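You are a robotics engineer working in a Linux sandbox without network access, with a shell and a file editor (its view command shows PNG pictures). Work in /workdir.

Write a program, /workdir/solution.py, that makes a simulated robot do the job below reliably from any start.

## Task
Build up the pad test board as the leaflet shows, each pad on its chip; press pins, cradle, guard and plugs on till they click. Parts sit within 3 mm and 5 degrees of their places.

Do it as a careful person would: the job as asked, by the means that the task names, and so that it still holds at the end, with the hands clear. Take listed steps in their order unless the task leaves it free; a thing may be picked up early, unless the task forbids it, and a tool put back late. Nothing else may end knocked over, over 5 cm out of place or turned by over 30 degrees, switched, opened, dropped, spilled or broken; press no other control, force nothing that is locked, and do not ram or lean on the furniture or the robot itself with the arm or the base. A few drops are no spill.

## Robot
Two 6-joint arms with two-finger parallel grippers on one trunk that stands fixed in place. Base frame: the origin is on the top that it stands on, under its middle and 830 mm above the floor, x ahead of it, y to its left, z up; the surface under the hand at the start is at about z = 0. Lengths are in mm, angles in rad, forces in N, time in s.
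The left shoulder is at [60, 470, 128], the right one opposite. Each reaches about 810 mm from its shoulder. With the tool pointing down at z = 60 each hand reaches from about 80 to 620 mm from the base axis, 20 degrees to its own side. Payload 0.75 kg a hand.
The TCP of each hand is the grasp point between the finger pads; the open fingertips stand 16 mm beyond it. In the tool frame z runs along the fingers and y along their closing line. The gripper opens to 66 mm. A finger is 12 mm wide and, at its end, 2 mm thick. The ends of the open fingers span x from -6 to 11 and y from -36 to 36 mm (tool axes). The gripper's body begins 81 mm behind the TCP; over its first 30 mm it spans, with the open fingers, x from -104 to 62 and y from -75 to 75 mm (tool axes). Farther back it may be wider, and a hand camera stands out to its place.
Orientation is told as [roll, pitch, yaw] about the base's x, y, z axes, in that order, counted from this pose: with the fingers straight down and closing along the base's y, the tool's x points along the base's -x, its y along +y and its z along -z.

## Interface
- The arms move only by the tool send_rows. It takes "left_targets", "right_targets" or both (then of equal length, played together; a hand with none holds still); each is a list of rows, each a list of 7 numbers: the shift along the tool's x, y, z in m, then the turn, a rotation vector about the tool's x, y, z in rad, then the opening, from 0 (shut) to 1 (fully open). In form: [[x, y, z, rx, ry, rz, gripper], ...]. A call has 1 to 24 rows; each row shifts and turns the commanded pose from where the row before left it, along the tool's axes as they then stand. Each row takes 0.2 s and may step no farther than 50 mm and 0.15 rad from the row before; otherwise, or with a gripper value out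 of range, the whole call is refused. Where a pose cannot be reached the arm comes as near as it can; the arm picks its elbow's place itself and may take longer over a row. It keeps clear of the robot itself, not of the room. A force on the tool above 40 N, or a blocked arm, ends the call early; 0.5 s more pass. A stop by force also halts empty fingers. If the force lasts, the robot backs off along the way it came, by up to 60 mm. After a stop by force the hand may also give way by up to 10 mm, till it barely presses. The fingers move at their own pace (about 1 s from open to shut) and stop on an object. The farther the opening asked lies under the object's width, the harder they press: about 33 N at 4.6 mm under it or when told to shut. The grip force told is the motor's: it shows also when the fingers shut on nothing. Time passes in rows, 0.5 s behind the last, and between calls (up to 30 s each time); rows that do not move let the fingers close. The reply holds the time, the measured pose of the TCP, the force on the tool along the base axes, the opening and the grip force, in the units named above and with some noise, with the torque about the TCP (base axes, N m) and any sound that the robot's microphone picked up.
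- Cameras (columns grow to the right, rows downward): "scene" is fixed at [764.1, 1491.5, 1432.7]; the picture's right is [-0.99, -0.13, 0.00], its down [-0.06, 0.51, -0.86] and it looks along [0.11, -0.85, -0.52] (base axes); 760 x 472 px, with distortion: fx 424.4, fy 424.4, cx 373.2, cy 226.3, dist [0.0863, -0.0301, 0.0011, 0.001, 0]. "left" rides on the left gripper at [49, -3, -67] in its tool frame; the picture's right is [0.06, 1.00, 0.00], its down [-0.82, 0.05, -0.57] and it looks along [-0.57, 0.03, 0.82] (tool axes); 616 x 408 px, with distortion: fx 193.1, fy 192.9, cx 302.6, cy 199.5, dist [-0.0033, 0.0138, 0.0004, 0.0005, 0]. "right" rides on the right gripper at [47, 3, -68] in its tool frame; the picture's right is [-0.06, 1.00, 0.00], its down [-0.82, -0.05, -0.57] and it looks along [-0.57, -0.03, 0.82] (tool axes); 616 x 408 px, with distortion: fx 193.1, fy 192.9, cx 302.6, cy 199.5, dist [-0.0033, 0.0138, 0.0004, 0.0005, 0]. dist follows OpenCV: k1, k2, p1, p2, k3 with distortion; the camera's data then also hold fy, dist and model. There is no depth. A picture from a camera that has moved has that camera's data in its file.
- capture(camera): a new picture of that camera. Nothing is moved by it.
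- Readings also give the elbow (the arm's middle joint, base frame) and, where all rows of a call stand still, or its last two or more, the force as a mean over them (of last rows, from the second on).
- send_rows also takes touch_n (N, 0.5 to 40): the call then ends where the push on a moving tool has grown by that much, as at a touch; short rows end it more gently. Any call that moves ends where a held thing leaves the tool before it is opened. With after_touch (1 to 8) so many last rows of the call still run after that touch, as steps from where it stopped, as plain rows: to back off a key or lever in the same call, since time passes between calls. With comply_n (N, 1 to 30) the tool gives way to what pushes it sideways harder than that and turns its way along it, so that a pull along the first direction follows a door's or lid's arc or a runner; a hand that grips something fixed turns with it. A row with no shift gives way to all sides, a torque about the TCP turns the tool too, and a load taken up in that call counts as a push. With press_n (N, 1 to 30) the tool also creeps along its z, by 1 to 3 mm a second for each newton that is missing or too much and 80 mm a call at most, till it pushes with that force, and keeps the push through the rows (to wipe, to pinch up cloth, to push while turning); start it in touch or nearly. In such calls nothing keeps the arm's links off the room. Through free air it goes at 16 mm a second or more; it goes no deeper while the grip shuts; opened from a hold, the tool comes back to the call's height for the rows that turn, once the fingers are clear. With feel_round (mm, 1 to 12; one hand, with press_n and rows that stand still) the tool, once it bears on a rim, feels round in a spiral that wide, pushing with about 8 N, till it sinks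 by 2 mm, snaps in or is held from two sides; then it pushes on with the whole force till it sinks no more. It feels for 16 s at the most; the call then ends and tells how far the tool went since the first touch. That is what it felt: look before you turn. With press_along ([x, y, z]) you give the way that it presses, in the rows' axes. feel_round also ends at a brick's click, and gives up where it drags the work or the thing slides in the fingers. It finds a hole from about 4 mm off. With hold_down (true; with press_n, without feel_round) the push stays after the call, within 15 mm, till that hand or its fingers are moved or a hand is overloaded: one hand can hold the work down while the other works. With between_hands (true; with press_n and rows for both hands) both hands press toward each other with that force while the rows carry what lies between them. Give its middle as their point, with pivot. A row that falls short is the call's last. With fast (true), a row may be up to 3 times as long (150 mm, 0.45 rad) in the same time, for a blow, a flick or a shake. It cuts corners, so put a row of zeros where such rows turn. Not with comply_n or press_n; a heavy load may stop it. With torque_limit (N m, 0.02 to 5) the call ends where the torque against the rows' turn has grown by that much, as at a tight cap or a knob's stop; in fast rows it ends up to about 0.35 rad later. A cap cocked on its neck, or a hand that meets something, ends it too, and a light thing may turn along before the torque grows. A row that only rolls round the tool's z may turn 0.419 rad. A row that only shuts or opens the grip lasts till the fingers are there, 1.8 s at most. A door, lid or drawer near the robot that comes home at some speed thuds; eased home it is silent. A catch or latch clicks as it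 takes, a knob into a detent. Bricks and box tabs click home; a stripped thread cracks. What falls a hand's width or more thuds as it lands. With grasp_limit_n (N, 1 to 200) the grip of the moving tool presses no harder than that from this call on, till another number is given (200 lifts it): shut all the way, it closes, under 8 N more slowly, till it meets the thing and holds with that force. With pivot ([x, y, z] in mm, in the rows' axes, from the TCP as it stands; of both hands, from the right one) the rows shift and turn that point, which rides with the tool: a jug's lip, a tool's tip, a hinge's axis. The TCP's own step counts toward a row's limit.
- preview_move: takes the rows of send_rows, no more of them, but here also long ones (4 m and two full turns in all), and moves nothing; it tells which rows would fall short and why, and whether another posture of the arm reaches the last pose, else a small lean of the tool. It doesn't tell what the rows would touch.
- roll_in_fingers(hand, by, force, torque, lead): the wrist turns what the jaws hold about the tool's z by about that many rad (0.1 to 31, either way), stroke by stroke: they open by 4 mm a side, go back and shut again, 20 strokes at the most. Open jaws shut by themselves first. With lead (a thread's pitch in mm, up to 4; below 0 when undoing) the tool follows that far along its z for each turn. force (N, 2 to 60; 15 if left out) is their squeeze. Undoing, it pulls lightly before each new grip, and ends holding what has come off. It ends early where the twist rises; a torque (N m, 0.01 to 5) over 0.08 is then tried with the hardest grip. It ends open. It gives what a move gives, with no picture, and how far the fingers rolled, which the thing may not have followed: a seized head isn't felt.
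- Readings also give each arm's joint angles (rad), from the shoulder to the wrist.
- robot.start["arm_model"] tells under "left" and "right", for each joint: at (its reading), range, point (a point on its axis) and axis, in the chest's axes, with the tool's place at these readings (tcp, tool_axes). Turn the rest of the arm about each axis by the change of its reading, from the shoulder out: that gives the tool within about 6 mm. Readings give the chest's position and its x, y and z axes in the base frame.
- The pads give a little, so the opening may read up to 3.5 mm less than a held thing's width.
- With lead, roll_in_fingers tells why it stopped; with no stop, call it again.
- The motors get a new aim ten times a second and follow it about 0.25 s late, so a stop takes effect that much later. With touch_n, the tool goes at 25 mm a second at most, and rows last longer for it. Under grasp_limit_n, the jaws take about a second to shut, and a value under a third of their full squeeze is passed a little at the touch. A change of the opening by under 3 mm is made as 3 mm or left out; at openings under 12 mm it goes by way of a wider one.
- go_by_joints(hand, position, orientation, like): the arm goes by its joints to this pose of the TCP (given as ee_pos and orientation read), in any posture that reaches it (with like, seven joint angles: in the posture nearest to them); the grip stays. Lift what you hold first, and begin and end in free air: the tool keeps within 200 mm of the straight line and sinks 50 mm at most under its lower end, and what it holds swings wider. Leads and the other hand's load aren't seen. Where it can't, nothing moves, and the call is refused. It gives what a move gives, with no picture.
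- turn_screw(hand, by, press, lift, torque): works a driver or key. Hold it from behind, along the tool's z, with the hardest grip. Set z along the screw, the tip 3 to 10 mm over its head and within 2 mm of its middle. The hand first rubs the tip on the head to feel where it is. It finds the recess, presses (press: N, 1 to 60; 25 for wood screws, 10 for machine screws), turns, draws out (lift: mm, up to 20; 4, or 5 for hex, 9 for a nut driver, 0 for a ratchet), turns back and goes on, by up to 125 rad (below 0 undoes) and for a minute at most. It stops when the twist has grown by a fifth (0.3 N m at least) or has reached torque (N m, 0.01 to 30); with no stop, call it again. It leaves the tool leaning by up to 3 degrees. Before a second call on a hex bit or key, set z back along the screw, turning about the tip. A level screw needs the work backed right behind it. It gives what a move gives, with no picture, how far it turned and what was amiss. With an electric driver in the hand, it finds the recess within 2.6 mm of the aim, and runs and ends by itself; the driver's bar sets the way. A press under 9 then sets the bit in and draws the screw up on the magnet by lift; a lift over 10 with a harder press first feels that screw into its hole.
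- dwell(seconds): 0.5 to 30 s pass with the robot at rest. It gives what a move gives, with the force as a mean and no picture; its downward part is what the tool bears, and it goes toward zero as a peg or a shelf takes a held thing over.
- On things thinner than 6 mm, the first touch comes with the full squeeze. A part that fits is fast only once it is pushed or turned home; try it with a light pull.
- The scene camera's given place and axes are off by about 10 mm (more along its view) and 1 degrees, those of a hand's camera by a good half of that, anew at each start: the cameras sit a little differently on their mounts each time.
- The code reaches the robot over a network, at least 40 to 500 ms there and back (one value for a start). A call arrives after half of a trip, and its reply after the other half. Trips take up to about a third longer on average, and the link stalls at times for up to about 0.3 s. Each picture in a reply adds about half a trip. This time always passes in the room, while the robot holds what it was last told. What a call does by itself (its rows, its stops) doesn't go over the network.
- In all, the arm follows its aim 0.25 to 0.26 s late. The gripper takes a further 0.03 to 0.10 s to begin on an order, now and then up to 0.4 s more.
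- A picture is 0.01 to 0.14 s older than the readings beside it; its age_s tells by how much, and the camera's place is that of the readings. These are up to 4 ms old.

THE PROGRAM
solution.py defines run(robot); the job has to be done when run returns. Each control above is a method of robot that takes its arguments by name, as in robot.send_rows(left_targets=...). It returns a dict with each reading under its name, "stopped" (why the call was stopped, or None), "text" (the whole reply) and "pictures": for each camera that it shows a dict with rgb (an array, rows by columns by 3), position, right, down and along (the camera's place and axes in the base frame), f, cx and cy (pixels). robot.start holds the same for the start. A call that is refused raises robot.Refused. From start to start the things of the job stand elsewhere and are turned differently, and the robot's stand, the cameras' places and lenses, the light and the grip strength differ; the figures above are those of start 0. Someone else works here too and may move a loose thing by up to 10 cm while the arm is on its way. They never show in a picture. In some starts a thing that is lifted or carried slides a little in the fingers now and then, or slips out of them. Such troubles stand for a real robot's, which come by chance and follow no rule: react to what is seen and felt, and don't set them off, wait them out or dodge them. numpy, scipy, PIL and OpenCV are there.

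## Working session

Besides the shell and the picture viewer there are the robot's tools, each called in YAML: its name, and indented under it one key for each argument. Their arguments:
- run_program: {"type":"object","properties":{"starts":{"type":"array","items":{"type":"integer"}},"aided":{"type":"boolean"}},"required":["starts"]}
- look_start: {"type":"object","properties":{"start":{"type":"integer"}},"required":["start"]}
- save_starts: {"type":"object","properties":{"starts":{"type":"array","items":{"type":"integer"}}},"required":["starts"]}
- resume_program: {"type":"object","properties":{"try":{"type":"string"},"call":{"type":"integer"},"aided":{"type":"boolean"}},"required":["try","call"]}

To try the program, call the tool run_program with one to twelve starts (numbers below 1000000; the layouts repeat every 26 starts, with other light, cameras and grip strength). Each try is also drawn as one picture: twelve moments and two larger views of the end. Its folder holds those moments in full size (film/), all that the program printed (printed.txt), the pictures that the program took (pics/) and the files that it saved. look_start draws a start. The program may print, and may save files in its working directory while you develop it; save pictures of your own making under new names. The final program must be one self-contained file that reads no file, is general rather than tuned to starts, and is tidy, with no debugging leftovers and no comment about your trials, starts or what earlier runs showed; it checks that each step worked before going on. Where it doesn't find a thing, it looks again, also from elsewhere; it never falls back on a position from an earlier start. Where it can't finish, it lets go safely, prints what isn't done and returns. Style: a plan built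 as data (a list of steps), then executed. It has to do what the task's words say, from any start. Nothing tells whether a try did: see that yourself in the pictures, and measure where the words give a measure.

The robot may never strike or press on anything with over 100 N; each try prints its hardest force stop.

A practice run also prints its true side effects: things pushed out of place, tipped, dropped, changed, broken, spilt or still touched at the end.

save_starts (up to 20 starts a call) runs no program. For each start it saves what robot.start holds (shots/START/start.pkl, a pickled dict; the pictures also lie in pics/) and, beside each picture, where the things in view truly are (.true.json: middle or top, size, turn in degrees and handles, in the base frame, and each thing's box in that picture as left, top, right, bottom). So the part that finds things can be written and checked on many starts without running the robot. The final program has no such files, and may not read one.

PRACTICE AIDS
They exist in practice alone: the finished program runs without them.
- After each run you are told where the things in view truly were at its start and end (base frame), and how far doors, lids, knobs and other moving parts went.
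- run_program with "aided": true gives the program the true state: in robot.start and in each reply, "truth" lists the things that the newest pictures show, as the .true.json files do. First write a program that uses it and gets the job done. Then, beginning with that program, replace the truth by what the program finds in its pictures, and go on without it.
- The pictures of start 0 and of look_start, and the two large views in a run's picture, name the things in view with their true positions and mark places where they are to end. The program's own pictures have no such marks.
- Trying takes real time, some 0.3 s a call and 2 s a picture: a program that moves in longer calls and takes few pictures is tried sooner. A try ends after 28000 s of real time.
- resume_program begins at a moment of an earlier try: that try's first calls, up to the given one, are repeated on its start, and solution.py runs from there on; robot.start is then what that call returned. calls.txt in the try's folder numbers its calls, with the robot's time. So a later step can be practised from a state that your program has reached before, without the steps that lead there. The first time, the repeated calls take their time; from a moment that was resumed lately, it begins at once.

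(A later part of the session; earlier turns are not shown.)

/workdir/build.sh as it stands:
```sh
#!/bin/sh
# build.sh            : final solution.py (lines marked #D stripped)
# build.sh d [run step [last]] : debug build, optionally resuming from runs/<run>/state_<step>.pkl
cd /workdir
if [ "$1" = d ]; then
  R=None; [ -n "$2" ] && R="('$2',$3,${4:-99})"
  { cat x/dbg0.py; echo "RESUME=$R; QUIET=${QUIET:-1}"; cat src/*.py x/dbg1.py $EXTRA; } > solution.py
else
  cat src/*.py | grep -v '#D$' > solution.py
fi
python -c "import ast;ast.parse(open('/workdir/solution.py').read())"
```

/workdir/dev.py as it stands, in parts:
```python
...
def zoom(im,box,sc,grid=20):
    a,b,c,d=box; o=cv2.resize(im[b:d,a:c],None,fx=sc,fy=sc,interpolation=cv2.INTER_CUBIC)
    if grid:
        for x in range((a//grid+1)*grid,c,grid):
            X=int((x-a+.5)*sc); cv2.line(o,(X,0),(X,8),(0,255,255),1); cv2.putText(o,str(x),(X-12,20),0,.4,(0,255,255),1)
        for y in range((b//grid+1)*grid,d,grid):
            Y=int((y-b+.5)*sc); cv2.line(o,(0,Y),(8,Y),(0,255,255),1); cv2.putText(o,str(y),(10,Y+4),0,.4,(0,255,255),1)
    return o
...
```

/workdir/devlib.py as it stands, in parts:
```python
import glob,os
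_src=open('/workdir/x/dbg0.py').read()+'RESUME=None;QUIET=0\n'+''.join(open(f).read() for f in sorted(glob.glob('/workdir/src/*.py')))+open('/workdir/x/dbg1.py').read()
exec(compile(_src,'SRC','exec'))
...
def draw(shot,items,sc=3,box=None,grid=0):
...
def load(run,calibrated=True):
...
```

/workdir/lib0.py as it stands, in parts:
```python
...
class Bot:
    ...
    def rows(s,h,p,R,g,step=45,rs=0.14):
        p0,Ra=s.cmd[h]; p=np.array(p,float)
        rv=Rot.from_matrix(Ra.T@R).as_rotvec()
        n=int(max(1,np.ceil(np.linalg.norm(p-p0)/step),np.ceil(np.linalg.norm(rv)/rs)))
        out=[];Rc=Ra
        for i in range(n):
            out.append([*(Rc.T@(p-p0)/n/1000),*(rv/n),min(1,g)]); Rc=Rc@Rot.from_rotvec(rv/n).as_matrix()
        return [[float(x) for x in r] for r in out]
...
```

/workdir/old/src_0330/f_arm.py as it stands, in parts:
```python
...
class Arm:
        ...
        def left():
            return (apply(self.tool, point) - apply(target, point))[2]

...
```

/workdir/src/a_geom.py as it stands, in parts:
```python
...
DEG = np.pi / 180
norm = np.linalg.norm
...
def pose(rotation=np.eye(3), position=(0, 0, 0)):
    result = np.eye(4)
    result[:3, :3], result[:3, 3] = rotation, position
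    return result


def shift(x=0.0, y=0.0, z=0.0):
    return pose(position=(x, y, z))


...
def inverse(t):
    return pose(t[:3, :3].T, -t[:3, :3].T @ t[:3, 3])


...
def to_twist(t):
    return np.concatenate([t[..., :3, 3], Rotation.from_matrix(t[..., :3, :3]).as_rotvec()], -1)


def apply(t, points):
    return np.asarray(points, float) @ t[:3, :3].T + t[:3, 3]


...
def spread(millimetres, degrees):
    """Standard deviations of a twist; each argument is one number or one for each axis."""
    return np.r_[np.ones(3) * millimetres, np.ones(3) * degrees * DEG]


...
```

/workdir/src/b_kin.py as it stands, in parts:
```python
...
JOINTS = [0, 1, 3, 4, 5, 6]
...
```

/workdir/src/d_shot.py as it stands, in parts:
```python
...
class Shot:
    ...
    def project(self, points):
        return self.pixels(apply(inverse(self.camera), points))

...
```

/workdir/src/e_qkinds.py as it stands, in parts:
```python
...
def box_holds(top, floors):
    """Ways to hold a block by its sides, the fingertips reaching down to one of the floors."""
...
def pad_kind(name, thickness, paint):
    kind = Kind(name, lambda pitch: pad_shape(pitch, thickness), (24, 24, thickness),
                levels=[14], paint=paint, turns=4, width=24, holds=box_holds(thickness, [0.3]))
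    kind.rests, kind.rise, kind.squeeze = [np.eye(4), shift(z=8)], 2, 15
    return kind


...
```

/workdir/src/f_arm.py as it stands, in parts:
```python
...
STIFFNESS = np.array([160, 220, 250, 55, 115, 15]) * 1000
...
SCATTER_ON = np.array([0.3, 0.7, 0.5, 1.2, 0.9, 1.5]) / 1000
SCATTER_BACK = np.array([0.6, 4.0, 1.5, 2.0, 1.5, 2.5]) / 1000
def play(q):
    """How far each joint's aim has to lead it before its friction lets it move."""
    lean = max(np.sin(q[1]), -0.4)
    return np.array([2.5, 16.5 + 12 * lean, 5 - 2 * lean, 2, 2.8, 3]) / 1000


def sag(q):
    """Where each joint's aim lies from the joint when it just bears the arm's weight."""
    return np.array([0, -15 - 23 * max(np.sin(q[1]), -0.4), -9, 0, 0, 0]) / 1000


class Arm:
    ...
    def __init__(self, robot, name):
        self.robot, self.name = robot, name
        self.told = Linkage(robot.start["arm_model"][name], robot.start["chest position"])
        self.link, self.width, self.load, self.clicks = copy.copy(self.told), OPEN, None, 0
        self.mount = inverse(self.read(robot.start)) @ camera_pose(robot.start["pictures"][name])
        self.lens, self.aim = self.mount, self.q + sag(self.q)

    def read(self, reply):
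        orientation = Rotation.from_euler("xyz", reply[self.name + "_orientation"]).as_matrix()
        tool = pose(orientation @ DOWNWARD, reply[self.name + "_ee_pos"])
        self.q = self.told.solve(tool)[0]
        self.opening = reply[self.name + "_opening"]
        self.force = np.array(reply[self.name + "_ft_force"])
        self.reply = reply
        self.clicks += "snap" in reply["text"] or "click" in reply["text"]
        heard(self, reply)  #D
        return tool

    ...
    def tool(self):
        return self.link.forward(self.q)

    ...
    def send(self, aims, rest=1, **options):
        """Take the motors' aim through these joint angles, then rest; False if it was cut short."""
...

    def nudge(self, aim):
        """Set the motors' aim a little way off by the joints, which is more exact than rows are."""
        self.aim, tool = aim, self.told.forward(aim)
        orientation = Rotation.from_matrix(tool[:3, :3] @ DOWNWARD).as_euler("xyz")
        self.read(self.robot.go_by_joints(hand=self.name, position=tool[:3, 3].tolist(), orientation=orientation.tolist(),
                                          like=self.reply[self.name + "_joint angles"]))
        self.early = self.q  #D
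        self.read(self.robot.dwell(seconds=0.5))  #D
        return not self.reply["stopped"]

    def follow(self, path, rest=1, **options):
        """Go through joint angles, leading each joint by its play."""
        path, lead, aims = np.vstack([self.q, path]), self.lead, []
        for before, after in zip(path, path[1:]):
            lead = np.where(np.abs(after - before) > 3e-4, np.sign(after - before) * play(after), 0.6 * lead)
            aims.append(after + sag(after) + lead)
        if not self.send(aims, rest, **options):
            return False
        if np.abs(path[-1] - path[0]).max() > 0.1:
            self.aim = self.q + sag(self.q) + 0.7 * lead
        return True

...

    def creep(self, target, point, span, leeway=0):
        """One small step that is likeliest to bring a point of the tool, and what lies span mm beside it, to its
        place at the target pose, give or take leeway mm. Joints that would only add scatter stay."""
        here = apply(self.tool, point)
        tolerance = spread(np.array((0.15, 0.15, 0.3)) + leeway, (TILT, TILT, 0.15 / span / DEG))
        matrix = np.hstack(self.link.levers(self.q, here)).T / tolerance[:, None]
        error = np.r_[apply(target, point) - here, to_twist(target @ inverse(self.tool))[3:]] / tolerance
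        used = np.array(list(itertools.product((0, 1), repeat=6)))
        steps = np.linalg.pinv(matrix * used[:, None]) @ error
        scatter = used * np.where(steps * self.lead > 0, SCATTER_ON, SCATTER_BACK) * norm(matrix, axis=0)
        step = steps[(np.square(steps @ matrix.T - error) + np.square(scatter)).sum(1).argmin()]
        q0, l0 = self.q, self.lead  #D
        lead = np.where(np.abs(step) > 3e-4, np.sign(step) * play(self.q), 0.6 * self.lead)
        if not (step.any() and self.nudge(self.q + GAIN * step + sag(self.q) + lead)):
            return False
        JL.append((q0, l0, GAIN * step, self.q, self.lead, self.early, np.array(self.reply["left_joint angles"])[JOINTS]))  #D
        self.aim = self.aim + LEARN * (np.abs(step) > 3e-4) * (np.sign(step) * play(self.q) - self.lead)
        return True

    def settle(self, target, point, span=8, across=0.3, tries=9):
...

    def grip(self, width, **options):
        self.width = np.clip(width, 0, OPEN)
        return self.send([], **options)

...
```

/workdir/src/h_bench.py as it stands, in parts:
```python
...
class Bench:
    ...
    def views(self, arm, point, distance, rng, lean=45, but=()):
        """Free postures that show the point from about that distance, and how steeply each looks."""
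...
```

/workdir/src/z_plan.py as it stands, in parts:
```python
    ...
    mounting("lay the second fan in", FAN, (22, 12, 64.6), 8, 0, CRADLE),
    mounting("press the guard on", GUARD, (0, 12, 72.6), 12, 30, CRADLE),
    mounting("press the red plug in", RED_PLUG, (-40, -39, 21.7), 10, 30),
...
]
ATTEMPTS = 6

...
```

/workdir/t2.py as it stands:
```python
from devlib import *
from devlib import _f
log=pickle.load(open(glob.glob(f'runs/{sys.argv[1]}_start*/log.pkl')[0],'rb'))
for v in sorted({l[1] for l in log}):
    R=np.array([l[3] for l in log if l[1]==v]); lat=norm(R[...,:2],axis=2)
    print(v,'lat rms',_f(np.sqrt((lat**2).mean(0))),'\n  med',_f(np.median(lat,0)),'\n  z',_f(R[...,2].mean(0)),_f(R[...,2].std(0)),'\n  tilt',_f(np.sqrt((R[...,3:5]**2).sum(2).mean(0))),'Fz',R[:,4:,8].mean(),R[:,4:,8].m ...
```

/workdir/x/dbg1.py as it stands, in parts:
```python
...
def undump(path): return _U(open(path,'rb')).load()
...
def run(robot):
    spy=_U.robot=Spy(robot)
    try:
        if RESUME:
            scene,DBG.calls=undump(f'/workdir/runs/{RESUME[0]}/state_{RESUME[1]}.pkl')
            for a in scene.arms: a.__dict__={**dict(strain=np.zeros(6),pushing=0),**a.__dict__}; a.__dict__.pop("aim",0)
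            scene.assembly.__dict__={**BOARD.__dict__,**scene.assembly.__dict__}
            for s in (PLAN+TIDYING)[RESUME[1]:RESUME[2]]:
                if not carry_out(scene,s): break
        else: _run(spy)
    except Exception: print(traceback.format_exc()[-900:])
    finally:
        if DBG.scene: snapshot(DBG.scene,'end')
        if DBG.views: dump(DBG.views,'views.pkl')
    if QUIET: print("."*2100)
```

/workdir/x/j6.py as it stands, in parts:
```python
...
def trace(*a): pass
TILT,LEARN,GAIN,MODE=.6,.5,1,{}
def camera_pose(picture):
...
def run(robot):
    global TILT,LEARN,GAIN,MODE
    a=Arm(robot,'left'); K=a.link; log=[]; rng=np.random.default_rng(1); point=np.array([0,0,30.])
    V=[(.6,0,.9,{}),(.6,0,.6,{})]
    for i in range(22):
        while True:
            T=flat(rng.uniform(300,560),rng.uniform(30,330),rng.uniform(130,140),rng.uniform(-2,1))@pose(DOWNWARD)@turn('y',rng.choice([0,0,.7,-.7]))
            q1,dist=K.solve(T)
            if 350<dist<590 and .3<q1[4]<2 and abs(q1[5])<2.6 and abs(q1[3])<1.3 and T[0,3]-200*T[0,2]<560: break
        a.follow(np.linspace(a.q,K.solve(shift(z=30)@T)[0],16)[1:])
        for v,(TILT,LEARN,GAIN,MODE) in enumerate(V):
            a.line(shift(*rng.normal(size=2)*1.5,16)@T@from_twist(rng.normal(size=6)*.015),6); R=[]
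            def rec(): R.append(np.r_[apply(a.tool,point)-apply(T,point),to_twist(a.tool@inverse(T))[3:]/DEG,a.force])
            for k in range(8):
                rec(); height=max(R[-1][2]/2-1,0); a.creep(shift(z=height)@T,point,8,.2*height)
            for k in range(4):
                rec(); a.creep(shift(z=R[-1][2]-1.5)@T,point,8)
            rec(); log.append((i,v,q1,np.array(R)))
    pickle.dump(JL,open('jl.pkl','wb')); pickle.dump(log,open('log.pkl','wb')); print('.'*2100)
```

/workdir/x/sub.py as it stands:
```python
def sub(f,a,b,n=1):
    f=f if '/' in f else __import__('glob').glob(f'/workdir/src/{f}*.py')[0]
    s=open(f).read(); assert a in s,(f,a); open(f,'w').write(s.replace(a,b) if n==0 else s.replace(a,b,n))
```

```bash
cd /workdir; python - <<'E'
exec(open('x/sub.py').read())
s=open('src/f_arm.py').read()
a=s.index('    def nudge'); b=s.index('    def follow')
s=s[:a]+s[b:]
open('src/f_arm.py','w').write(s)
sub('f_arm','''        q0, l0 = self.q, self.lead  #D
        lead = np.where(np.abs(step) > 3e-4, np.sign(step) * play(self.q), 0.6 * self.lead)
        if not (step.any() and self.nudge(self.q + GAIN * step + sag(self.q) + lead)):
            return False
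        JL.append((q0, l0, GAIN * step, self.q, self.lead, self.early, np.array(self.reply["left_joint angles"])[JOINTS]))  #D
        self.aim = self.aim + LEARN * (np.abs(step) > 3e-4) * (np.sign(step) * play(self.q) - self.lead)
        return True
''','''        q0, l0, a0 = self.q, self.lead, self.aim  #D
        if not (step.any() and self.follow([self.q + GAIN * step], REST)):
            return False
        JL.append((q0, l0, GAIN * step, self.q, self.lead, self.felt, self.aim - a0, np.full(6, LEARN / 1000)))  #D
        self.aim = self.aim + LEARN * (self.felt - self.lead)
        return True
''')
sub('f_arm','''        self.reply = reply
''','''        self.reply = reply
        levers, axes = self.told.levers(self.q, tool[:3, 3])
        self.felt = -(levers @ self.force + 1000 * axes @ reply[self.name + "_wrist_torque"]) / STIFFNESS
''')
E
sed -i 's/^TILT,LEARN,GAIN,MODE=.6,.5,1,{}/TILT,LEARN,GAIN,REST=.6,.5,1,1/; s/global TILT,LEARN,GAIN,MODE/global TILT,LEARN,GAIN,REST/; s/V=\[.*/V=[(.6,0,.9,3),(.6,.6,.9,3),(.6,.6,.9,1)]/; s/(TILT,LEARN,GAIN,MODE) in/(TILT,LEARN,GAIN,REST) in/; s/range(22)/range(16)/' x/j6.py; cat src/a_geom.py src/b_kin.py src/f_arm.py x/j6.py > solution.py
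```

```text
(no output)
```

run_program:
  starts: [0]
  aided: true

```text
start 0: the program ran to its end; ended at 842 s after 635 calls; force stops 0; side effects: none; picture: runs/038_start0/film.png
truly, at the start (base frame, mm): pad test board middle [446.0, -15.0, 22.0], turned 18.0 degrees; gap pad middle [619.0, -188.0, 19.0], turned 135.0 degrees; gap pad middle [573.0, -142.0, 18.0], turned 135.0 degrees; gap pad middle [665.0, -233.0, 20.0], turned 135.0 degrees; heat sink middle [564.0, -242.0, 23.0], turned 135.0 degrees; cooling fan middle [269.0, 30.0, 18.0], turned 14.0 degrees; cooling fan middle [45.0, 150.0, 18.0], turned 79.0 degrees; push pin middle [702.0, -262.0, 14.0], turned -96.0 degrees; push pin middle [488.0, -246.0, 14.0], turned -108.0 degrees; push pin middle [427.0, -240.0, 14.0], turned -119.0 degrees; fan cradle middle [276.0, 121.0, 20.0], turned 139.0 degrees; fan guard middle [165.0, 245.0, 16.0], turned 159.0 degrees; sensor plug middle [346.0, 126.0, 14.0], turned -121.0 degrees; test board leaflet middle [199.0, -270.0, 133.0], turned 146.0 degrees; fan board middle [190.0, 122.0, 13.0], turned 139.0 degrees; heat sink board middle [573.0, -233.0, 13.0], turned 135.0 degrees
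truly, at the end (base frame, mm): pad test board middle [446.0, -15.0, 22.0], turned 18.0 degrees; gap pad middle [619.0, -188.0, 19.0], turned 135.0 degrees; gap pad middle [573.0, -142.0, 18.0], turned 135.0 degrees; gap pad middle [665.0, -233.0, 20.0], turned 135.0 degrees; heat sink middle [564.0, -242.0, 23.0], turned 135.0 degrees; cooling fan middle [269.0, 30.0, 18.0], turned 14.0 degrees; cooling fan middle [45.0, 150.0, 18.0], turned 79.0 degrees; push pin middle [702.0, -262.0, 14.0], turned -96.0 degrees; push pin middle [488.0, -246.0, 14.0], turned -108.0 degrees; push pin middle [427.0, -240.0, 14.0], turned -119.0 degrees; fan cradle middle [276.0, 121.0, 20.0], turned 139.0 degrees; fan guard middle [165.0, 245.0, 16.0], turned 159.0 degrees; sensor plug middle [346.0, 126.0, 14.0], turned -121.0 degrees; test board leaflet middle [199.0, -270.0, 133.0], turned 146.0 degrees; fan board middle [190.0, 122.0, 13.0], turned 139.0 degrees; heat sink board middle [573.0, -233.0, 13.0], turned 135.0 degrees
truly, parts that move: seventh island drawer slides from 0 (shut) to 360 (open) mm: 0 at the start, 0 to 0 on the way, 0 at the end
..............................................................................................................................................................................................................................................................................................................................................................................................................................................................................................................................................................................................................................................................................................................................................................................................................................................................................................................................................................................................................................................................................................................................................................................................................................................................................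......................................................................................................................................................................................................................................................................................................................................................................................................................................................................................................................................................................................................................................................................................................................................................................................................................................................................................................
```

```bash
cd /workdir; python t2.py 038; cat > t4.py <<'E'
import pickle,numpy as np
np.set_printoptions(linewidth=200,suppress=True,precision=2)
J=np.array(pickle.load(open('runs/038_start0/jl.pkl','rb')))*1e3
q0,l0,st,q1,l1,felt,da,L=J.transpose(1,0,2)
for j in range(6):
    m=np.abs((q1-q0)[:,j])>1.5; s=np.sign((q1-q0)[m,j]); Q=q1[m]/1e3
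    X=np.c_[s*0+1,s,(q1-q0)[m,j],np.sin(Q[:,1]),s*np.sin(Q[:,1])]
    for nm,y in (('lead',l1[m,j]),('felt',felt[m,j])):
      for cols in ([0,1],[0,1,2,3,4]):
        b=np.linalg.lstsq(X[:,cols],y,rcond=None)[0]; print(j,nm,m.sum(),(s>0).mean().round(2),b,'res',(y-X[:,cols]@b).std().round(2),end=' | ')
      print()
    # aim error series (no learning variant)
    e=(felt-l1)[:,j]; k=np.flatnonzero(L[:,0]==0); 
    print('   aim error: std',e[k].std().round(2),'diff rms by lag',[np.sqrt(np.mean([(e[i+d]-e[i])**2 for i in k if i+d<len(e) and (L[i:i+d+1,0]==0).all()])).round(1) for d in (1,2,3,5,8)])
E
python t4.py
```

```text
0 lat rms [1.82 1.56 1.33 1.57 1.19 1.07 1.07 0.97 1.08 1.14 1.07 1.16 1.04] 
  med [1.75 1.29 1.17 1.16 1.02 0.8 0.81 0.6 0.68 0.76 0.8 0.84 0.73] 
  z [16 8.57 4.71 2.85 2.09 1.13 0.82 0.67 0.4 -0.72 -1.81 -2.31 -2.69] [1.74 2.78 2.6 2.46 2.22 2.3 2.2 2.01 1.46 2.18 3.27 3.89 4.19] 
  tilt [1.28 0.47 0.45 0.47 0.49 0.47 0.45 0.47 0.49 0.51 0.52 0.5 0.51] Fz 1.5951388888888889 6.5
1 lat rms [2.83 1.66 4.14 4.84 4.59 4 3.87 4.83 3.79 3.65 3.34 4.39 4.34] 
  med [2.61 1.51 4.24 3.64 2.52 2.75 1.66 2.06 2.78 3.1 2.97 3.29 2.28] 
  z [15 8.76 4.77 2.88 1.12 -0.01 -0.08 0.72 -1.71 -3.58 -5.3 -6.92 -6.9] [1.91 2.98 2.88 3.04 3.01 4.77 2.6 3.08 3.84 6.91 10 14 11] 
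  tilt [1.07 0.62 1.26 1.42 1.25 1.35 1.35 1.6 1.65 1.45 1.63 1.86 1.74] Fz 0.21111111111111114 6.5
2 lat rms [4.7 2.57 3.92 4.3 3.63 4.37 3.97 3.55 4.06 4.68 4.65 5.27 4.84] 
  med [3.17 1.81 3.33 3.43 2.16 1.77 2.9 2.28 2.43 2.41 2.99 4.1 4.57] 
  z [17 8.82 4.92 1.49 1.06 -0.61 -0.64 -0.66 -1.13 -1.22 -2.08 -3.21 -5.09] [6.46 4.26 4.58 4.61 2.89 3.58 2.77 2.66 2.47 4.27 6.58 10 11] 
  tilt [1.76 0.95 1.18 1.42 1.19 1.41 1.54 1.5 1.48 1.36 1.5 1.88 2.04] Fz -0.14791666666666664 5.8
0 lead 180 0.51 [0.17 0.33] res 3.73 | 0 lead 180 0.51 [ 0.47  1.14 -0.13 -1.01 -0.79] res 3.69 | 
0 felt 180 0.51 [-0.17  0.5 ] res 4.49 | 0 felt 180 0.51 [ 0.06  2.9  -0.39 -1.02 -2.38] res 4.27 | 
   aim error: std 4.74 diff rms by lag [np.float64(3.8), np.float64(4.1), np.float64(4.5), np.float64(5.7), np.float64(6.3)]
1 lead 225 0.66 [ 1.41 10.6 ] res 11.02 | 1 lead 225 0.66 [ 3.4  10.75  0.19 -6.32 -6.77] res 10.51 | 
1 felt 225 0.66 [2.21 0.56] res 6.55 | 1 felt 225 0.66 [ 2.47  4.78 -0.09 -2.39 -9.35] res 5.79 | 
   aim error: std 13.15 diff rms by lag [np.float64(7.6), np.float64(9.9), np.float64(12.0), np.float64(15.5), np.float64(18.9)]
2 lead 345 0.74 [1.93 0.51] res 8.78 | 2 lead 345 0.74 [-1.18  4.43 -0.07  6.92 -6.71] res 8.52 | 
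2 felt 345 0.74 [ 0.07 10.21] res 8.4 | 2 felt 345 0.74 [-1.1   7.78  0.19  1.63  1.62] res 7.86 | 
   aim error: std 12.27 diff rms by lag [np.float64(10.8), np.float64(12.5), np.float64(13.8), np.float64(14.6), np.float64(16.5)]
3 lead 221 0.48 [ 0.49 -2.15] res 5.13 | 3 lead 221 0.48 [ 0.52 -2.59 -0.09  0.07  3.17] res 4.98 | 
3 felt 221 0.48 [ 0.51 -0.6 ] res 4.58 | 3 felt 221 0.48 [ 0.41 -0.32 -0.08  0.42  0.6 ] res 4.54 | 
   aim error: std 4.95 diff rms by lag [np.float64(5.5), np.float64(5.9), np.float64(6.1), np.float64(7.2), np.float64(6.9)]
4 lead 438 0.31 [ 1.83 -2.94] res 12.44 | 4 lead 438 0.31 [ 1.7  -0.71 -0.05  0.23 -4.24] res 12.34 | 
4 felt 438 0.31 [ 0.7  -9.81] res 16.8 | 4 felt 438 0.31 [ -0.88  -0.45  -0.4    2.14 -12.11] res 15.09 | 
   aim error: std 16.02 diff rms by lag [np.float64(12.9), np.float64(15.3), np.float64(18.2), np.float64(23.2), np.float64(26.1)]
5 lead 311 0.52 [-0.2  -0.65] res 4.87 | 5 lead 311 0.52 [ 0.13 -0.74 -0.1  -1.15  2.68] res 4.71 | 
5 felt 311 0.52 [-0.03  0.69] res 2.22 | 5 felt 311 0.52 [-0.05  0.61 -0.05 -0.01  1.38] res 2.15 | 
   aim error: std 4.54 diff rms by lag [np.float64(4.3), np.float64(4.9), np.float64(4.9), np.float64(5.5), np.float64(5.0)]
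```

```bash
cd /workdir; python - <<'E'
exec(open('x/sub.py').read())
sub('f_arm','''        levers, axes = self.told.levers(self.q, tool[:3, 3])
        self.felt = -(levers @ self.force + 1000 * axes @ reply[self.name + "_wrist_torque"]) / STIFFNESS
''','')
s=open('src/f_arm.py').read()
a=s.index('    def creep'); b=s.index('    def grip')
s=s[:a]+'''    def error(self, target, point):
        """How far a point of the tool lies from its place at the target pose."""
        return apply(self.tool, point) - apply(target, point)

    def creep(self, target, point, span, leeway=0, push=None):
        """One small step that is likeliest to bring a point of the tool, and what lies span mm beside it, to its
        place at the target pose, give or take leeway mm. Joints that would only add scatter stay.

        With push, the point also leans down with that force; without, it is taken to move freely."""
        levers, axes = self.link.levers(self.q, apply(self.tool, point))
        tolerance = spread(np.array((0.15, 0.15, 0.3)) + leeway, (0.6, 0.6, 0.15 / span / DEG))
        matrix = np.hstack([levers, axes]).T / tolerance[:, None]
        error = np.r_[-self.error(target, point), to_twist(target @ inverse(self.tool))[3:]] / tolerance
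        used = np.array(list(itertools.product((0, 1), repeat=6)))
        steps = np.linalg.pinv(matrix * used[:, None]) @ error
        scatter = used * np.where(steps * self.lead > 0, SCATTER_ON, SCATTER_BACK) * norm(matrix, axis=0)
        step = steps[(np.square(steps @ matrix.T - error) + np.square(scatter)).sum(1).argmin()]
        moving, limit = np.abs(step) > 3e-4, play(self.q)
        lead = np.where(moving, np.sign(step) * limit, 0.6 * np.clip(self.lead - self.strain, -limit, limit))
        self.strain = -(push or 0) * levers[:, 2] / STIFFNESS
        if not self.send([self.q + 0.9 * step + sag(self.q) + lead + self.strain]):
            return False
        if push is None:
            self.aim = self.aim + 0.5 * moving * (lead - self.lead)
        return True

    def settle(self, target, point, span=8, across=0.3, tries=9):
        """Glide down to a pose in ever shorter steps, till a point of the tool is within across mm of its place."""
        for _ in range(tries):
            error, rotation = self.error(target, point), to_twist(target @ inverse(self.tool))[3:]
            trace(self, "settle", error, rotation / DEG, 1000 * self.lead, self.force)  #D
            if abs(error[2]) < max(across, 0.8) and np.hypot(norm(error[:2]), span * rotation[2]) < across:
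                return True
            height = max(error[2] / 2 - 1, 0)
            if self.force[2] > 15 or not self.creep(shift(z=height) @ target, point, span, 0.2 * height):
                break
        return False

    def lower(self, target, point, force, until, span=8, stride=2.0):
        """Go straight down till a point of the tool is until mm above its place at the target pose, till something
        clicks, or till it leans with that force on what holds it up; gives the height that is left."""
        clicks, push, height = self.clicks, max(self.force[2] - 12, 0), self.error(target, point)[2]
        for _ in range(40):
            if height < until + 0.3 or self.clicks > clicks or self.force[2] > force or push > force + 6:
                break
            before, down = height, min(stride, height - until + 0.5)
            moved = self.creep(shift(z=height - down) @ target, point, span, push=push)
            height = self.error(target, point)[2]
            trace(self, "lower", self.error(target, point), to_twist(target @ inverse(self.tool))[3:] / DEG, push, self.force)  #D
            push = max(push + 3.5 * np.clip(1 - 1.5 * (before - height) / down, -1, 1), 0)
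            if not moved:
                break
        return height

    def relax(self):
        """Stop leaning on what lies under the tool."""
        if self.force[2] > 8:
            upward = np.sign(self.link.levers(self.q, self.tool[:3, 3])[0][:, 2]) * (0, 1, 1, 0, 1, 0)
            self.send(np.linspace(self.aim, self.q + sag(self.q) + 0.3 * upward * play(self.q), 3)[1:])
        self.strain = np.zeros(6)

'''+s[b:]
open('src/f_arm.py','w').write(s)
sub('f_arm','''        self.lens, self.aim = self.mount, self.q + sag(self.q)
''','''        self.lens, self.aim, self.strain = self.mount, self.q + sag(self.q), np.zeros(6)
''')
s=open('x/dbg1.py').read()
s=s.replace('''a.__dict__={**dict(strain=np.zeros(6),pushing=0),**a.__dict__}; a.__dict__.pop("aim",0)''','''a.__dict__={**dict(strain=np.zeros(6),aim=a.q+sag(a.q)),**a.__dict__}''')
open('x/dbg1.py','w').write(s)
E
grep -n "lower(\|settle(" src/*.py; ls runs/030_start10; cat runs/030_start10/printed.txt | cut -c1-200 | head -70
```

```text
src/f_arm.py:115:    def settle(self, target, point, span=8, across=0.3, tries=9):
src/f_arm.py:127:    def lower(self, target, point, force, until, span=8, stride=2.0):
src/m_survey.py:112:        arm.settle(leaflet.pose @ hold, FINGERTIP, across=2, tries=3)
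src/m_survey.py:116:            arm.settle(way[-1] @ hold, FINGERTIP, across=3, tries=3)
src/m_survey.py:121:            arm.lower(leaflet.pose @ hold, FINGERTIP, 6, -3)
src/o_mount.py:56:    arm.settle(shift(z=3) @ grasp, FINGERTIP, across=0.7, tries=6)
src/o_mount.py:57:    left = arm.lower(grasp, FINGERTIP, 9, 0.3)
src/o_mount.py:124:    arm.settle(shift(z=4) @ target, FINGERTIP, across=2, tries=3)
src/o_mount.py:125:    arm.lower(target, FINGERTIP, 7, -2)
src/o_mount.py:201:            done = arm.settle(start, point, span, across)
src/o_mount.py:205:        left = arm.lower(target, point, 10, -1, span, part.entry - 1)
src/o_mount.py:216:        left = arm.lower(target, point, part.push, -6, span, np.inf)
calls.txt
film
film.png
pics
printed.txt
solution.py
state_3.pkl
state_end.pkl
trace.txt
views.pkl
== [3] lay the blue pad on its chip call 325 t=0
  #325 move blue pad right 0.92 True 36
  #333 approach blue pad [0.86]
  #333   truth blue pad [237 -130 20] err [-5.89 1.66 0.85] tilt 1 
  #346 at -4.58 [2.06 1.96 4.09] 25.42
  #347 shut 23.40
  #355 held 0.74 65 [1.46 -0.1 -0.45 -1.42 -2.28 0.88]
  #355 board 0.67 890 [0.76 -0.91 0.51 0.02 -0.12 0.07]
  #358 over True [0.8 -0.36 0.58]
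  #360 held 0.88 62 [-1.34 -0.39 0.91 -0.56 0.31 -0.01]
  #360 board 0.70 420 [-0.11 0.36 -0.22 0.19 -0.03 -0.25]
  #369 over False [0.47 1.23 5.09]
  #379 in 0 7.16 [0.44 1.18 7.16]
  #389 board 0.76 1305 [-0.1 -0.41 -0.17 -0.08 -0.05 0.31]
  #389 mounted 0.79 248 [1.22 2.35 0.7 -1.5 -3.56 -0.96]
lay the blue pad on its chip: the blue pad doesn't sit right
  #391 move blue pad right 2.45 True 36
  #398 approach blue pad [0.78]
  #398   truth blue pad [414 48 29] err [-5.66 2.57 -0.05] tilt 2 
  #407 at 0.06 [0.15 -0.27 -0.13] 25.48
  #408 shut 25.70
  #416 held 0.81 78 [0.55 0.02 0.39 0.09 -9.15 -0.09]
  #416 board 0.67 726 [-0.15 0.06 0.37 -0.48 0.05 -0.29]
  #425 over False [-0.41 -0.32 1.65]
  #427 held 0.78 76 [-1.11 0.29 -0.78 -0.34 7.62 0.1]
  #427 board 0.70 439 [0.24 -0.09 -0.3 0.47 -0.08 0.08]
  #433 over True [0.23 -0.16 0.39]
  #443 in 0 1.99 [1.2 0.24 1.99]
  #453 board 0.80 1407 [-0.14 0.07 -0.16 -0.02 0.08 0.12]
  #453 mounted 0.90 298 [4.77 -1.76 1.12 -0.35 -1.97 0.1]
lay the blue pad on its chip: the blue pad doesn't sit right
  #454 move blue pad right 1.43 True 36
  #461 approach blue pad [0.9]
  #461   truth blue pad [420 48 29] err [-6.17 3.08 0.43] tilt 1 
  #470 at -3.23 [1.65 0.04 2.79] 25.67
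  #471 shut 25.70
  #472 STOPPED right stopped in row 6 (right hand): the force on the tool passed its limit at 40 N (the readings are from after the stop); the commanded pose is  [-1.5 -3.5 0.1]
  #479 held 0.52 70 [-1.63 0.1 -2.89 0.43 6.11 -0.38]
  #479 board 0.78 963 [-0.88 4.14 0.21 0.09 -0.04 -1.15]
  #482 over True [0.87 -0.13 0.82]
  #484 held 0.69 70 [-1.33 0.4 -0.34 0.37 6.98 -0.43]
  #484 board 0.68 447 [0.11 0.58 0.32 -0.27 0.12 -0.35]
  #493 over False [0.98 1.7 3.74]
  #505 in 0 2.77 [1.5 2.72 2.77]
  #515 board 0.80 1340 [-0.13 -0.29 -0.26 0.01 -0.03 0.31]
  #515 mounted 0.82 297 [4.85 0.05 1.27 -1.12 -0.86 -0.72]
lay the blue pad on its chip: the blue pad doesn't sit right
  #516 move blue pad right 1.10 True 36
  #523 approach blue pad [0.8]
  #523   truth blue pad [417 45 29] err [-5.12 2.79 0.08] tilt 2 
  #538 at -0.20 [1.41 -1.25 -0.54] 25.70
  #539 shut 25.70
  #547 held 0.82 83 [-1.36 -0.01 -0.38 -0.17 -0.66 0.08]
  #547 board 0.71 1053 [-0.09 0.03 -0.03 0.33 -0.11 0.02]
  #554 over True [0.05 -0.62 0.3]
  #556 held 0.87 83 [0.21 -0.11 -0.04 0.17 -0.37 0.1]
  #556 board 0.70 452 [-0.13 0.13 0.31 -0.05 0.01 -0.28]
  #565 over False [0.64 -0.13 0.11]
  #577 in 0 0.48 [0.96 0.21 0.48]
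  #587 board 0.80 1447 [-0.02 -0.3 -0.48 -0.14 0.04 0.25]
  #587 mounted 0.83 236 [3.28 -1.2 0.85 0.37 -5.34 0.48]
lay the blue pad on its chip: the blue pad doesn't sit right
  #588 move blue pad right 1.80 True 36
  #595 approach blue pad [0.87]
  #595   truth blue pad [416 42 28] err [-4.76 3.2 -0.66] tilt 2 
  #604 at -2.01 [0.89 0.07 1.82] 18.16
  #605 shut 25.70
  #606 STOPPED right stopped in row 4 (right hand): the force on the tool passed its limit at 40 N (the readings are from after the stop); the commanded pose is  [6.7 9 2.7]
  #613 held 0.54 82 [-1.3 0.09 1.79 0.5 -13 -0.34]
  #613 board 0.47 950 [0.48 0.56 -0.06 0.25 -0.04 -2.02]
```

```bash
cd /workdir; python - <<'E'
exec(open('x/sub.py').read())
sub('o_mount','''    arm.settle(shift(z=3) @ grasp, FINGERTIP, across=0.7, tries=6)
    left = arm.lower(grasp, FINGERTIP, 9, 0.3)
    arm.relax()
''','''    arm.settle(grasp, FINGERTIP, across=0.8, tries=12)
    arm.relax()
    left = arm.error(grasp, FINGERTIP)[2]
''')
sub('o_mount','arm.lower(target, FINGERTIP, 7, -2)','arm.lower(target, FINGERTIP, 9, -1.5)')
sub('m_survey','FINGERTIP, 6, -3)','FINGERTIP, 8, -3)')
sub('o_mount','arm.lower(target, point, 10, -1, span, part.entry - 1)','arm.lower(target, point, 11, -0.5, span)')
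sub('o_mount','arm.lower(target, point, part.push, -6, span, np.inf)','arm.lower(target, point, part.push, -6, span, 1.0)')
sub('o_mount','arm.settle(start, point, span, across)','arm.settle(start, point, span, across, 14)')
sub('e_qkinds','box_holds(thickness, [0.3])','box_holds(thickness, [0.3 * thickness])')
s=open('src/z_plan.py').read().replace(', 30)',', 33)').replace(', 30, CRADLE',', 33, CRADLE'); open('src/z_plan.py','w').write(s)
E
grep -n "mounting(" src/z_plan.py; ./build.sh d 026_start10 3
```

```text
11:def mounting(what, *part):
19:    mounting("lay the blue pad on its chip", BLUE_PAD, (-36, 12, 25.6)),
20:    mounting("lay the pink pad on its chip", PINK_PAD, (0, 12, 27.6)),
21:    mounting("lay the yellow pad on its chip", YELLOW_PAD, (36, 12, 23.6)),
22:    mounting("set the heat sink on the pads", SINK, (0, 12, 31.6), 12.4),
23:    mounting("press the first pin in", PIN, (-66, -6, 22.6), 15, 33),
24:    mounting("press the second pin in", PIN, (66, 30, 22.6), 15, 33),
25:    mounting("press the third pin in", PIN, (66, -6, 22.6), 15, 33),
26:    mounting("press the fourth pin in", PIN, (-66, 30, 22.6), 15, 33),
27:    mounting("press the cradle on", CRADLE, (0, 12, 49.6), 12, 33),
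28:    mounting("lay the first fan in", FAN, (-22, 12, 64.6), 8, 0, CRADLE),
29:    mounting("lay the second fan in", FAN, (22, 12, 64.6), 8, 0, CRADLE),
30:    mounting("press the guard on", GUARD, (0, 12, 72.6), 12, 33, CRADLE),
31:    mounting("press the red plug in", RED_PLUG, (-40, -39, 21.7), 10, 33),
32:    mounting("press the white plug in", WHITE_PLUG, (0, -39, 21.7), 10, 33),
33:    mounting("press the orange plug in", ORANGE_PLUG, (40, -39, 21.7), 10, 33),
```

```bash
cd /workdir; sed -i 's/^ATTEMPTS = 6/ATTEMPTS = 3/' src/z_plan.py; ./build.sh d 026_start10 3 9
```

```text
(no output)
```

resume_program:
  try: "runs/026_start10"
  call: 325
  aided: true

```text
start 10: the program ran to its end; ended at 895 s after 160 calls; force stops 0; side effects: none; picture: runs/039_start10/film.png
truly, at the start (base frame, mm): pad test board middle [400.0, 74.0, 22.0], turned 143.0 degrees; gap pad middle [243.0, -132.0, 19.0], turned 46.0 degrees; gap pad middle [288.0, -85.0, 18.0], turned 46.0 degrees; gap pad middle [198.0, -179.0, 20.0], turned 46.0 degrees; heat sink middle [187.0, -79.0, 23.0], turned 46.0 degrees; cooling fan middle [678.0, 358.0, 17.0], turned 171.0 degrees; cooling fan middle [436.0, 260.0, 18.0], turned 134.0 degrees; push pin middle [149.0, -214.0, 8.0], turned -168.0 degrees; push pin middle [8.0, -118.0, 6.0], turned 159.0 degrees; fan cradle middle [529.0, 151.0, 20.0], turned -86.0 degrees; fan guard middle [664.0, 232.0, 15.0], turned 132.0 degrees; sensor plug middle [470.0, 221.0, 14.0], turned -126.0 degrees; sensor plug middle [587.0, 444.0, 14.0], turned -84.0 degrees; sensor plug middle [627.0, 388.0, 14.0], turned 177.0 degrees; heat sink board middle [196.0, -87.0, 13.0], turned 46.0 degrees; test board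 leaflet middle [158.0, 253.0, 133.0], turned 39.0 degrees
truly, at the end (base frame, mm): pad test board middle [398.0, 72.0, 22.0], turned 142.0 degrees; gap pad middle [421.0, 43.0, 29.0], turned -38.0 degrees; gap pad middle [288.0, -85.0, 18.0], turned 46.0 degrees; gap pad middle [198.0, -179.0, 20.0], turned 46.0 degrees; heat sink middle [187.0, -79.0, 23.0], turned 46.0 degrees; cooling fan middle [678.0, 358.0, 17.0], turned 171.0 degrees; cooling fan middle [436.0, 260.0, 18.0], turned 134.0 degrees; push pin middle [149.0, -214.0, 8.0], turned -168.0 degrees; push pin middle [8.0, -118.0, 6.0], turned 159.0 degrees; fan cradle middle [529.0, 151.0, 20.0], turned -86.0 degrees; fan guard middle [664.0, 232.0, 15.0], turned 132.0 degrees; sensor plug middle [470.0, 221.0, 14.0], turned -126.0 degrees; sensor plug middle [587.0, 444.0, 14.0], turned -84.0 degrees; sensor plug middle [627.0, 388.0, 14.0], turned 177.0 degrees; heat sink board middle [196.0, -87.0, 13.0], turned 46.0 degrees; fan board middle [556.0, 291.0, 13.0], turned 42.0 degrees
truly, parts that move: seventh island drawer slides from 0 (shut) to 360 (open) mm: 0 at the start, 0 to 0 on the way, 0 at the end
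 True [-0.41 -0.48 -0.96]
  #461 held 0.86 84 [0.71 -0.09 -0.68 -0.21 -1.94 0.2]
  #461 board 0.68 442 [-0.15 0.4 0 0.23 -0.12 -0.05]
  #471 over True [0.04 -0.17 -0.71]
  #475 in 0 0.51 [0.49 0.56 0.51]
  #485 board 0.80 1391 [0.19 -0.3 -0.38 -0.11 0.05 0.22]
  #485 mounted 0.77 242 [3.3 -0.26 1.1 -0.25 -5.39 -0.17]
lay the blue pad on its chip: the blue pad doesn't sit right
  #485 FAILED 114s
.................................................................................................................................................................................................................................................................................................................................................................................................................................................................................................................................................................................................................................................................................................................................................................................................................................................................................................................................................................................................................................................................................................................................................................................................................................................................................................................................................................................................................................................................................................................................................................................................................................................................................................................................................................................................................................................................................................................................................................................................................................................................................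...................................................................................................
```

```bash
cd /workdir; cat runs/039_start10/printed.txt | cut -c1-160 | head -50; grep -v settle runs/039_start10/trace.txt | head -20; grep -n "#3[3-4]" runs/039_start10/trace.txt
```

```text
== [3] lay the blue pad on its chip call 325 t=0
  #325 move blue pad right 0.66 True 36
  #333 approach blue pad [0.83]
  #333   truth blue pad [237 -131 20] err [-5.93 1.45 1.25] tilt 1 
  #338 at 0.22 [0.02 -0.13 -0.25] 25.36
  #339 shut 23.00
  #347 held 0.68 84 [-1.31 0.1 0.99 -0.25 -1.3 0.14]
  #347 board 0.68 1012 [0.73 -0.86 0.48 0.09 -0.12 0.07]
  #360 over True [0.54 0.84 0.07]
  #362 held 0.85 84 [-0.54 0.03 -0.07 -0.86 0.83 0.49]
  #362 board 0.68 447 [-0.3 0.21 -0.27 0.14 -0.13 -0.2]
  #367 over True [0.14 -0.22 -0.46]
  #370 in 0 0.72 [0.56 0.31 0.72]
  #380 board 0.78 1442 [0.19 -0.36 -0.17 -0.12 0.09 0.19]
  #380 mounted 0.72 322 [0.1 0.68 5.74 3.55 -5.76 -0.01]
lay the blue pad on its chip: the blue pad doesn't sit right
  #381 move blue pad right 0.64 True 36
  #388 approach blue pad [0.87]
  #388   truth blue pad [418 46 29] err [-5.37 1.78 0.35] tilt 1 
  #402 at -0.76 [0.46 -0.01 0.62] 25.51
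  #403 shut 23.00
  #411 held 0.68 83 [-0.89 0.02 3.75 0.28 0.55 -0.32]
  #411 board 0.70 1053 [0.07 0.07 0.32 -0.07 0.01 0.04]
  #415 over True [-0.25 -0.3 0.12]
  #417 held 0.84 85 [0.36 -0.09 -0.75 -0.03 -0.35 0.16]
  #417 board 0.69 442 [-0.12 0.4 0.05 0.08 -0.09 -0.14]
  #419 over True [-0.04 0.16 0.06]
  #422 in 0 0.25 [0.09 0.08 0.25]
  #432 board 0.75 1435 [0.06 -0.11 -0.28 -0.09 0.14 0.07]
  #432 mounted 0.70 298 [-0.35 0.51 3.43 0.97 -2.48 0.15]
lay the blue pad on its chip: the blue pad doesn't sit right
  #433 move blue pad right 0.61 True 36
  #440 approach blue pad [0.86]
  #440   truth blue pad [417 45 29] err [-5.68 2.49 -0.23] tilt 2 
  #447 at 0.59 [-0.38 -0.09 -0.46] 25.81
  #448 shut 25.70
  #456 held 0.78 81 [-2.81 -0.03 -1.44 -0.17 1.6 0.14]
  #456 board 0.64 945 [0.02 1.71 0.19 -0.04 0.03 -1.13]
  #459 over True [-0.41 -0.48 -0.96]
  #461 held 0.86 84 [0.71 -0.09 -0.68 -0.21 -1.94 0.2]
  #461 board 0.68 442 [-0.15 0.4 0 0.23 -0.12 -0.05]
  #471 over True [0.04 -0.17 -0.71]
  #475 in 0 0.51 [0.49 0.56 0.51]
  #485 board 0.80 1391 [0.19 -0.3 -0.38 -0.11 0.05 0.22]
  #485 mounted 0.77 242 [3.3 -0.26 1.1 -0.25 -5.39 -0.17]
lay the blue pad on its chip: the blue pad doesn't sit right
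  #485 FAILED 114s
................................................................................................................................................................
#368 lower [0.26 0.18 1.24] [0.92 -1.06 0.36] 0 [10 16 5.3]
#369 lower [0.46 0.31 1.12] [0.75 -0.81 0.19] 2.72 [4.8 5.9 3.9]
#370 lower [0.56 0.31 0.72] [0.75 -0.81 0.19] 5.90 [-0.1 -0.1 12]
#420 lower [-0.39 -0.29 0.75] [-0.77 0.79 -0.15] 0 [6.3 10 3.5]
#421 lower [-0.11 -0.02 0.46] [-0.97 0.69 0.1] 0.05 [-10 -14 4.1]
#422 lower [0.09 0.08 0.25] [-1.01 0.95 -0.19] 2.69 [2 3.6 12]
#472 lower [-0.05 0.22 1.02] [-0.58 -0.14 -0.07] 0 [-6.5 -9.4 3.2]
#473 lower [0.54 0.51 0.81] [-0.59 0.17 -0.69] 2.80 [-12 -16 5.5]
#474 lower [0.65 0.6 0.7] [-0.58 0.17 -0.4] 5.74 [-4.1 -7 8.5]
#475 lower [0.49 0.56 0.51] [-0.74 -0.08 0.15] 8.92 [3.7 5 13]
1:#335 settle [0.83 0.42 21] [0.24 0.04 0.6] [1.75 13 3.19 1.4 -1.96 -2.1] [2.1 1 4.5]
2:#336 settle [-1.08 -0.88 8.45] [0.1 -0.06 -0.15] [-2.85 18 1.91 0.79 -0.52 0.53] [0.8 2.5 5.6]
3:#337 settle [-1.26 -0.31 2.52] [0.05 -0.48 -0.36] [0.45 17 0.65 -1.85 -4.92 1.97] [-2 -2.4 3.9]
4:#338 settle [0.18 0.01 0.22] [-0.01 0.06 0.07] [2.58 8.96 5.15 -0.05 -2.98 3.04] [3.3 1.5 3.8]
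5:#347 settle [0.1 0.42 14] [-1.42 1.37 -0.15] [-2.85 -27 9.95 -0.25 3.47 -1.41] [13 18 -2.6]
6:#348 settle [-0.44 0.68 2.54] [-0.31 0.16 -0.25] [-2.41 23 -7.7 -0.11 10 5.58] [-13 -17 -2]
7:#349 settle [0.05 0.8 -1.96] [0 -0.11 0.12] [-3.04 21 7 2.03 -2.72 0.43] [-12 -18 -0.5]
```

```bash
cd /workdir; cat vw.py; cat > vv.py <<'E'
from devlib import *
# usage: vv.py run call [call...]  -> v/vv.png
V=undump(glob.glob(f'runs/{sys.argv[1]}*/views.pkl')[0]); rows=[]
for call,kind,where,shots in V:
    if str(call) in sys.argv[2:]:
        row=[]
        for s in shots:
            c=s.project(apply(where,kind.middle)); d=norm(s.camera[:3,3]-where[:3,3]); h=int(np.clip(max(kind.size)*1.0*193/d+10,30,200))
            box=(int(np.clip(c[0]-h,0,616-2*h)),int(np.clip(c[1]-h,0,408-2*h))); box=(*box,box[0]+2*h,box[1]+2*h)
            s.blockers=[]
            row+=[cv2.resize(zoom(s.rgb,box,4,0),(330,330)),cv2.resize(draw(s,[(kind.shape,where)],330/(2*h) ,box),(330,330))]
        rows.append(np.hstack((row+[0*row[0]]*4)[:4]))
cv2.imwrite('v/vv.png',np.vstack(rows)[...,::-1])
E
python vv.py 039 380 432 485
```

```text
# vw.py run [index...] : draw logged views
from devlib import *
import sys
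exec(open('x/base.py').read())
SH['board']=(BOARD,0)
V=[unpack(d) for d in pickle.load(open(f'runs/{sys.argv[1]}/views.pkl','rb'))]; print([(i,s.name) for i,s in enumerate(V)]); ims=[]
for i in map(int,sys.argv[2:]):
    s=V[i]; s.rgb=(255*(s.rgb/255.)**.65).astype(np.uint8); it=[(SH[k][0],w) for k,w in s.items]
    o=draw(s,it,1) if it else s.rgb; o=draw(s,it,min(5,370/max(o.shape[:2]))) if it else cv2.resize(s.rgb[40:260,190:420],None,fx=1.6,fy=1.6); cv2.putText(o,f'{i} {s.name}',(3,14),0,.5,(255,255,0),1); ims.append(o)
if ims: save('v/a.png',ims,min(4,len(ims)))
```

View /workdir/v/vv.png

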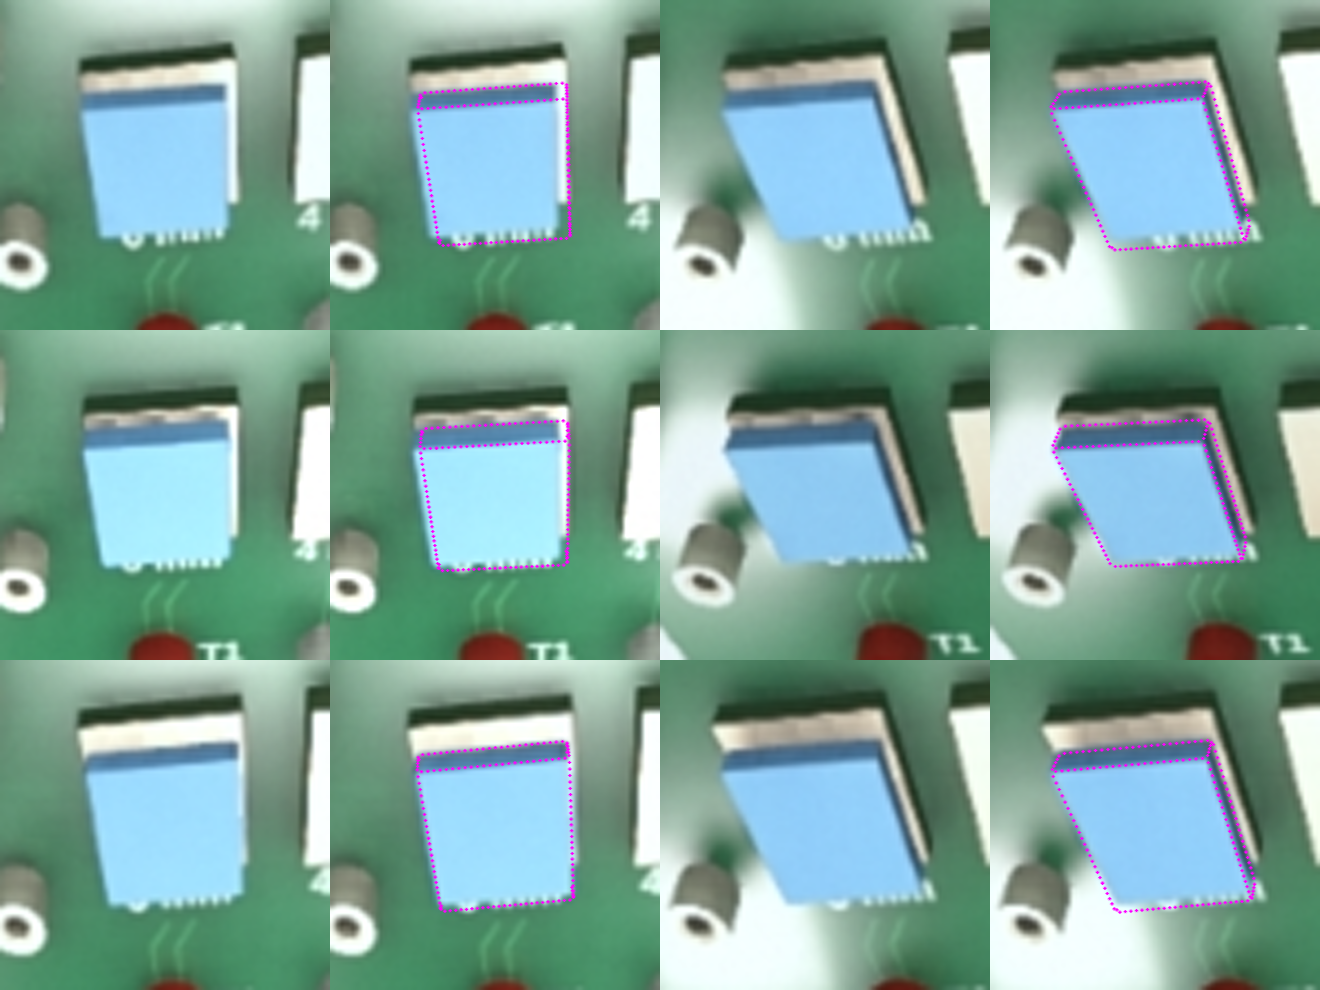

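```bash
cd /workdir; ls runs/039_start10/pics | tail -12; cat runs/039_start10/pics/$(ls runs/039_start10/pics | grep true | tail -1) | head -c 1500; echo; python - <<'E'
from devlib import *
d=pickle.load(open('runs/019_start10/data.pkl','rb'))
for t in d['truth'][:4]: print(t)
E
python vv.py 039 347 362 417
```

```text
490_right.json
490_right.png
504_right.json
504_right.png
507_right.json
507_right.png
512_right.json
512_right.png
533_right.json
533_right.png
536_right.json
536_right.png

{'name': 'pad test board', 'centre': [400.0, 74.0, 22.0], 'size': [200.0, 116.0, 44.0], 'yaw': 143.0, 'tilt': 0, 'foot_top_z': [0.0, 44.0]}
{'name': 'gap pad', 'centre': [243.0, -132.0, 19.0], 'size': [24.0, 24.0, 6.0], 'yaw': 46.0, 'tilt': 0, 'foot_top_z': [16.0, 22.0]}
{'name': 'gap pad', 'centre': [288.0, -85.0, 18.0], 'size': [24.0, 24.0, 4.0], 'yaw': 46.0, 'tilt': 0, 'foot_top_z': [16.0, 20.0]}
{'name': 'gap pad', 'centre': [198.0, -179.0, 20.0], 'size': [24.0, 24.0, 8.0], 'yaw': 46.0, 'tilt': 0, 'foot_top_z': [16.0, 24.0]}cat: runs/039_start10/pics/: Is a directory
```

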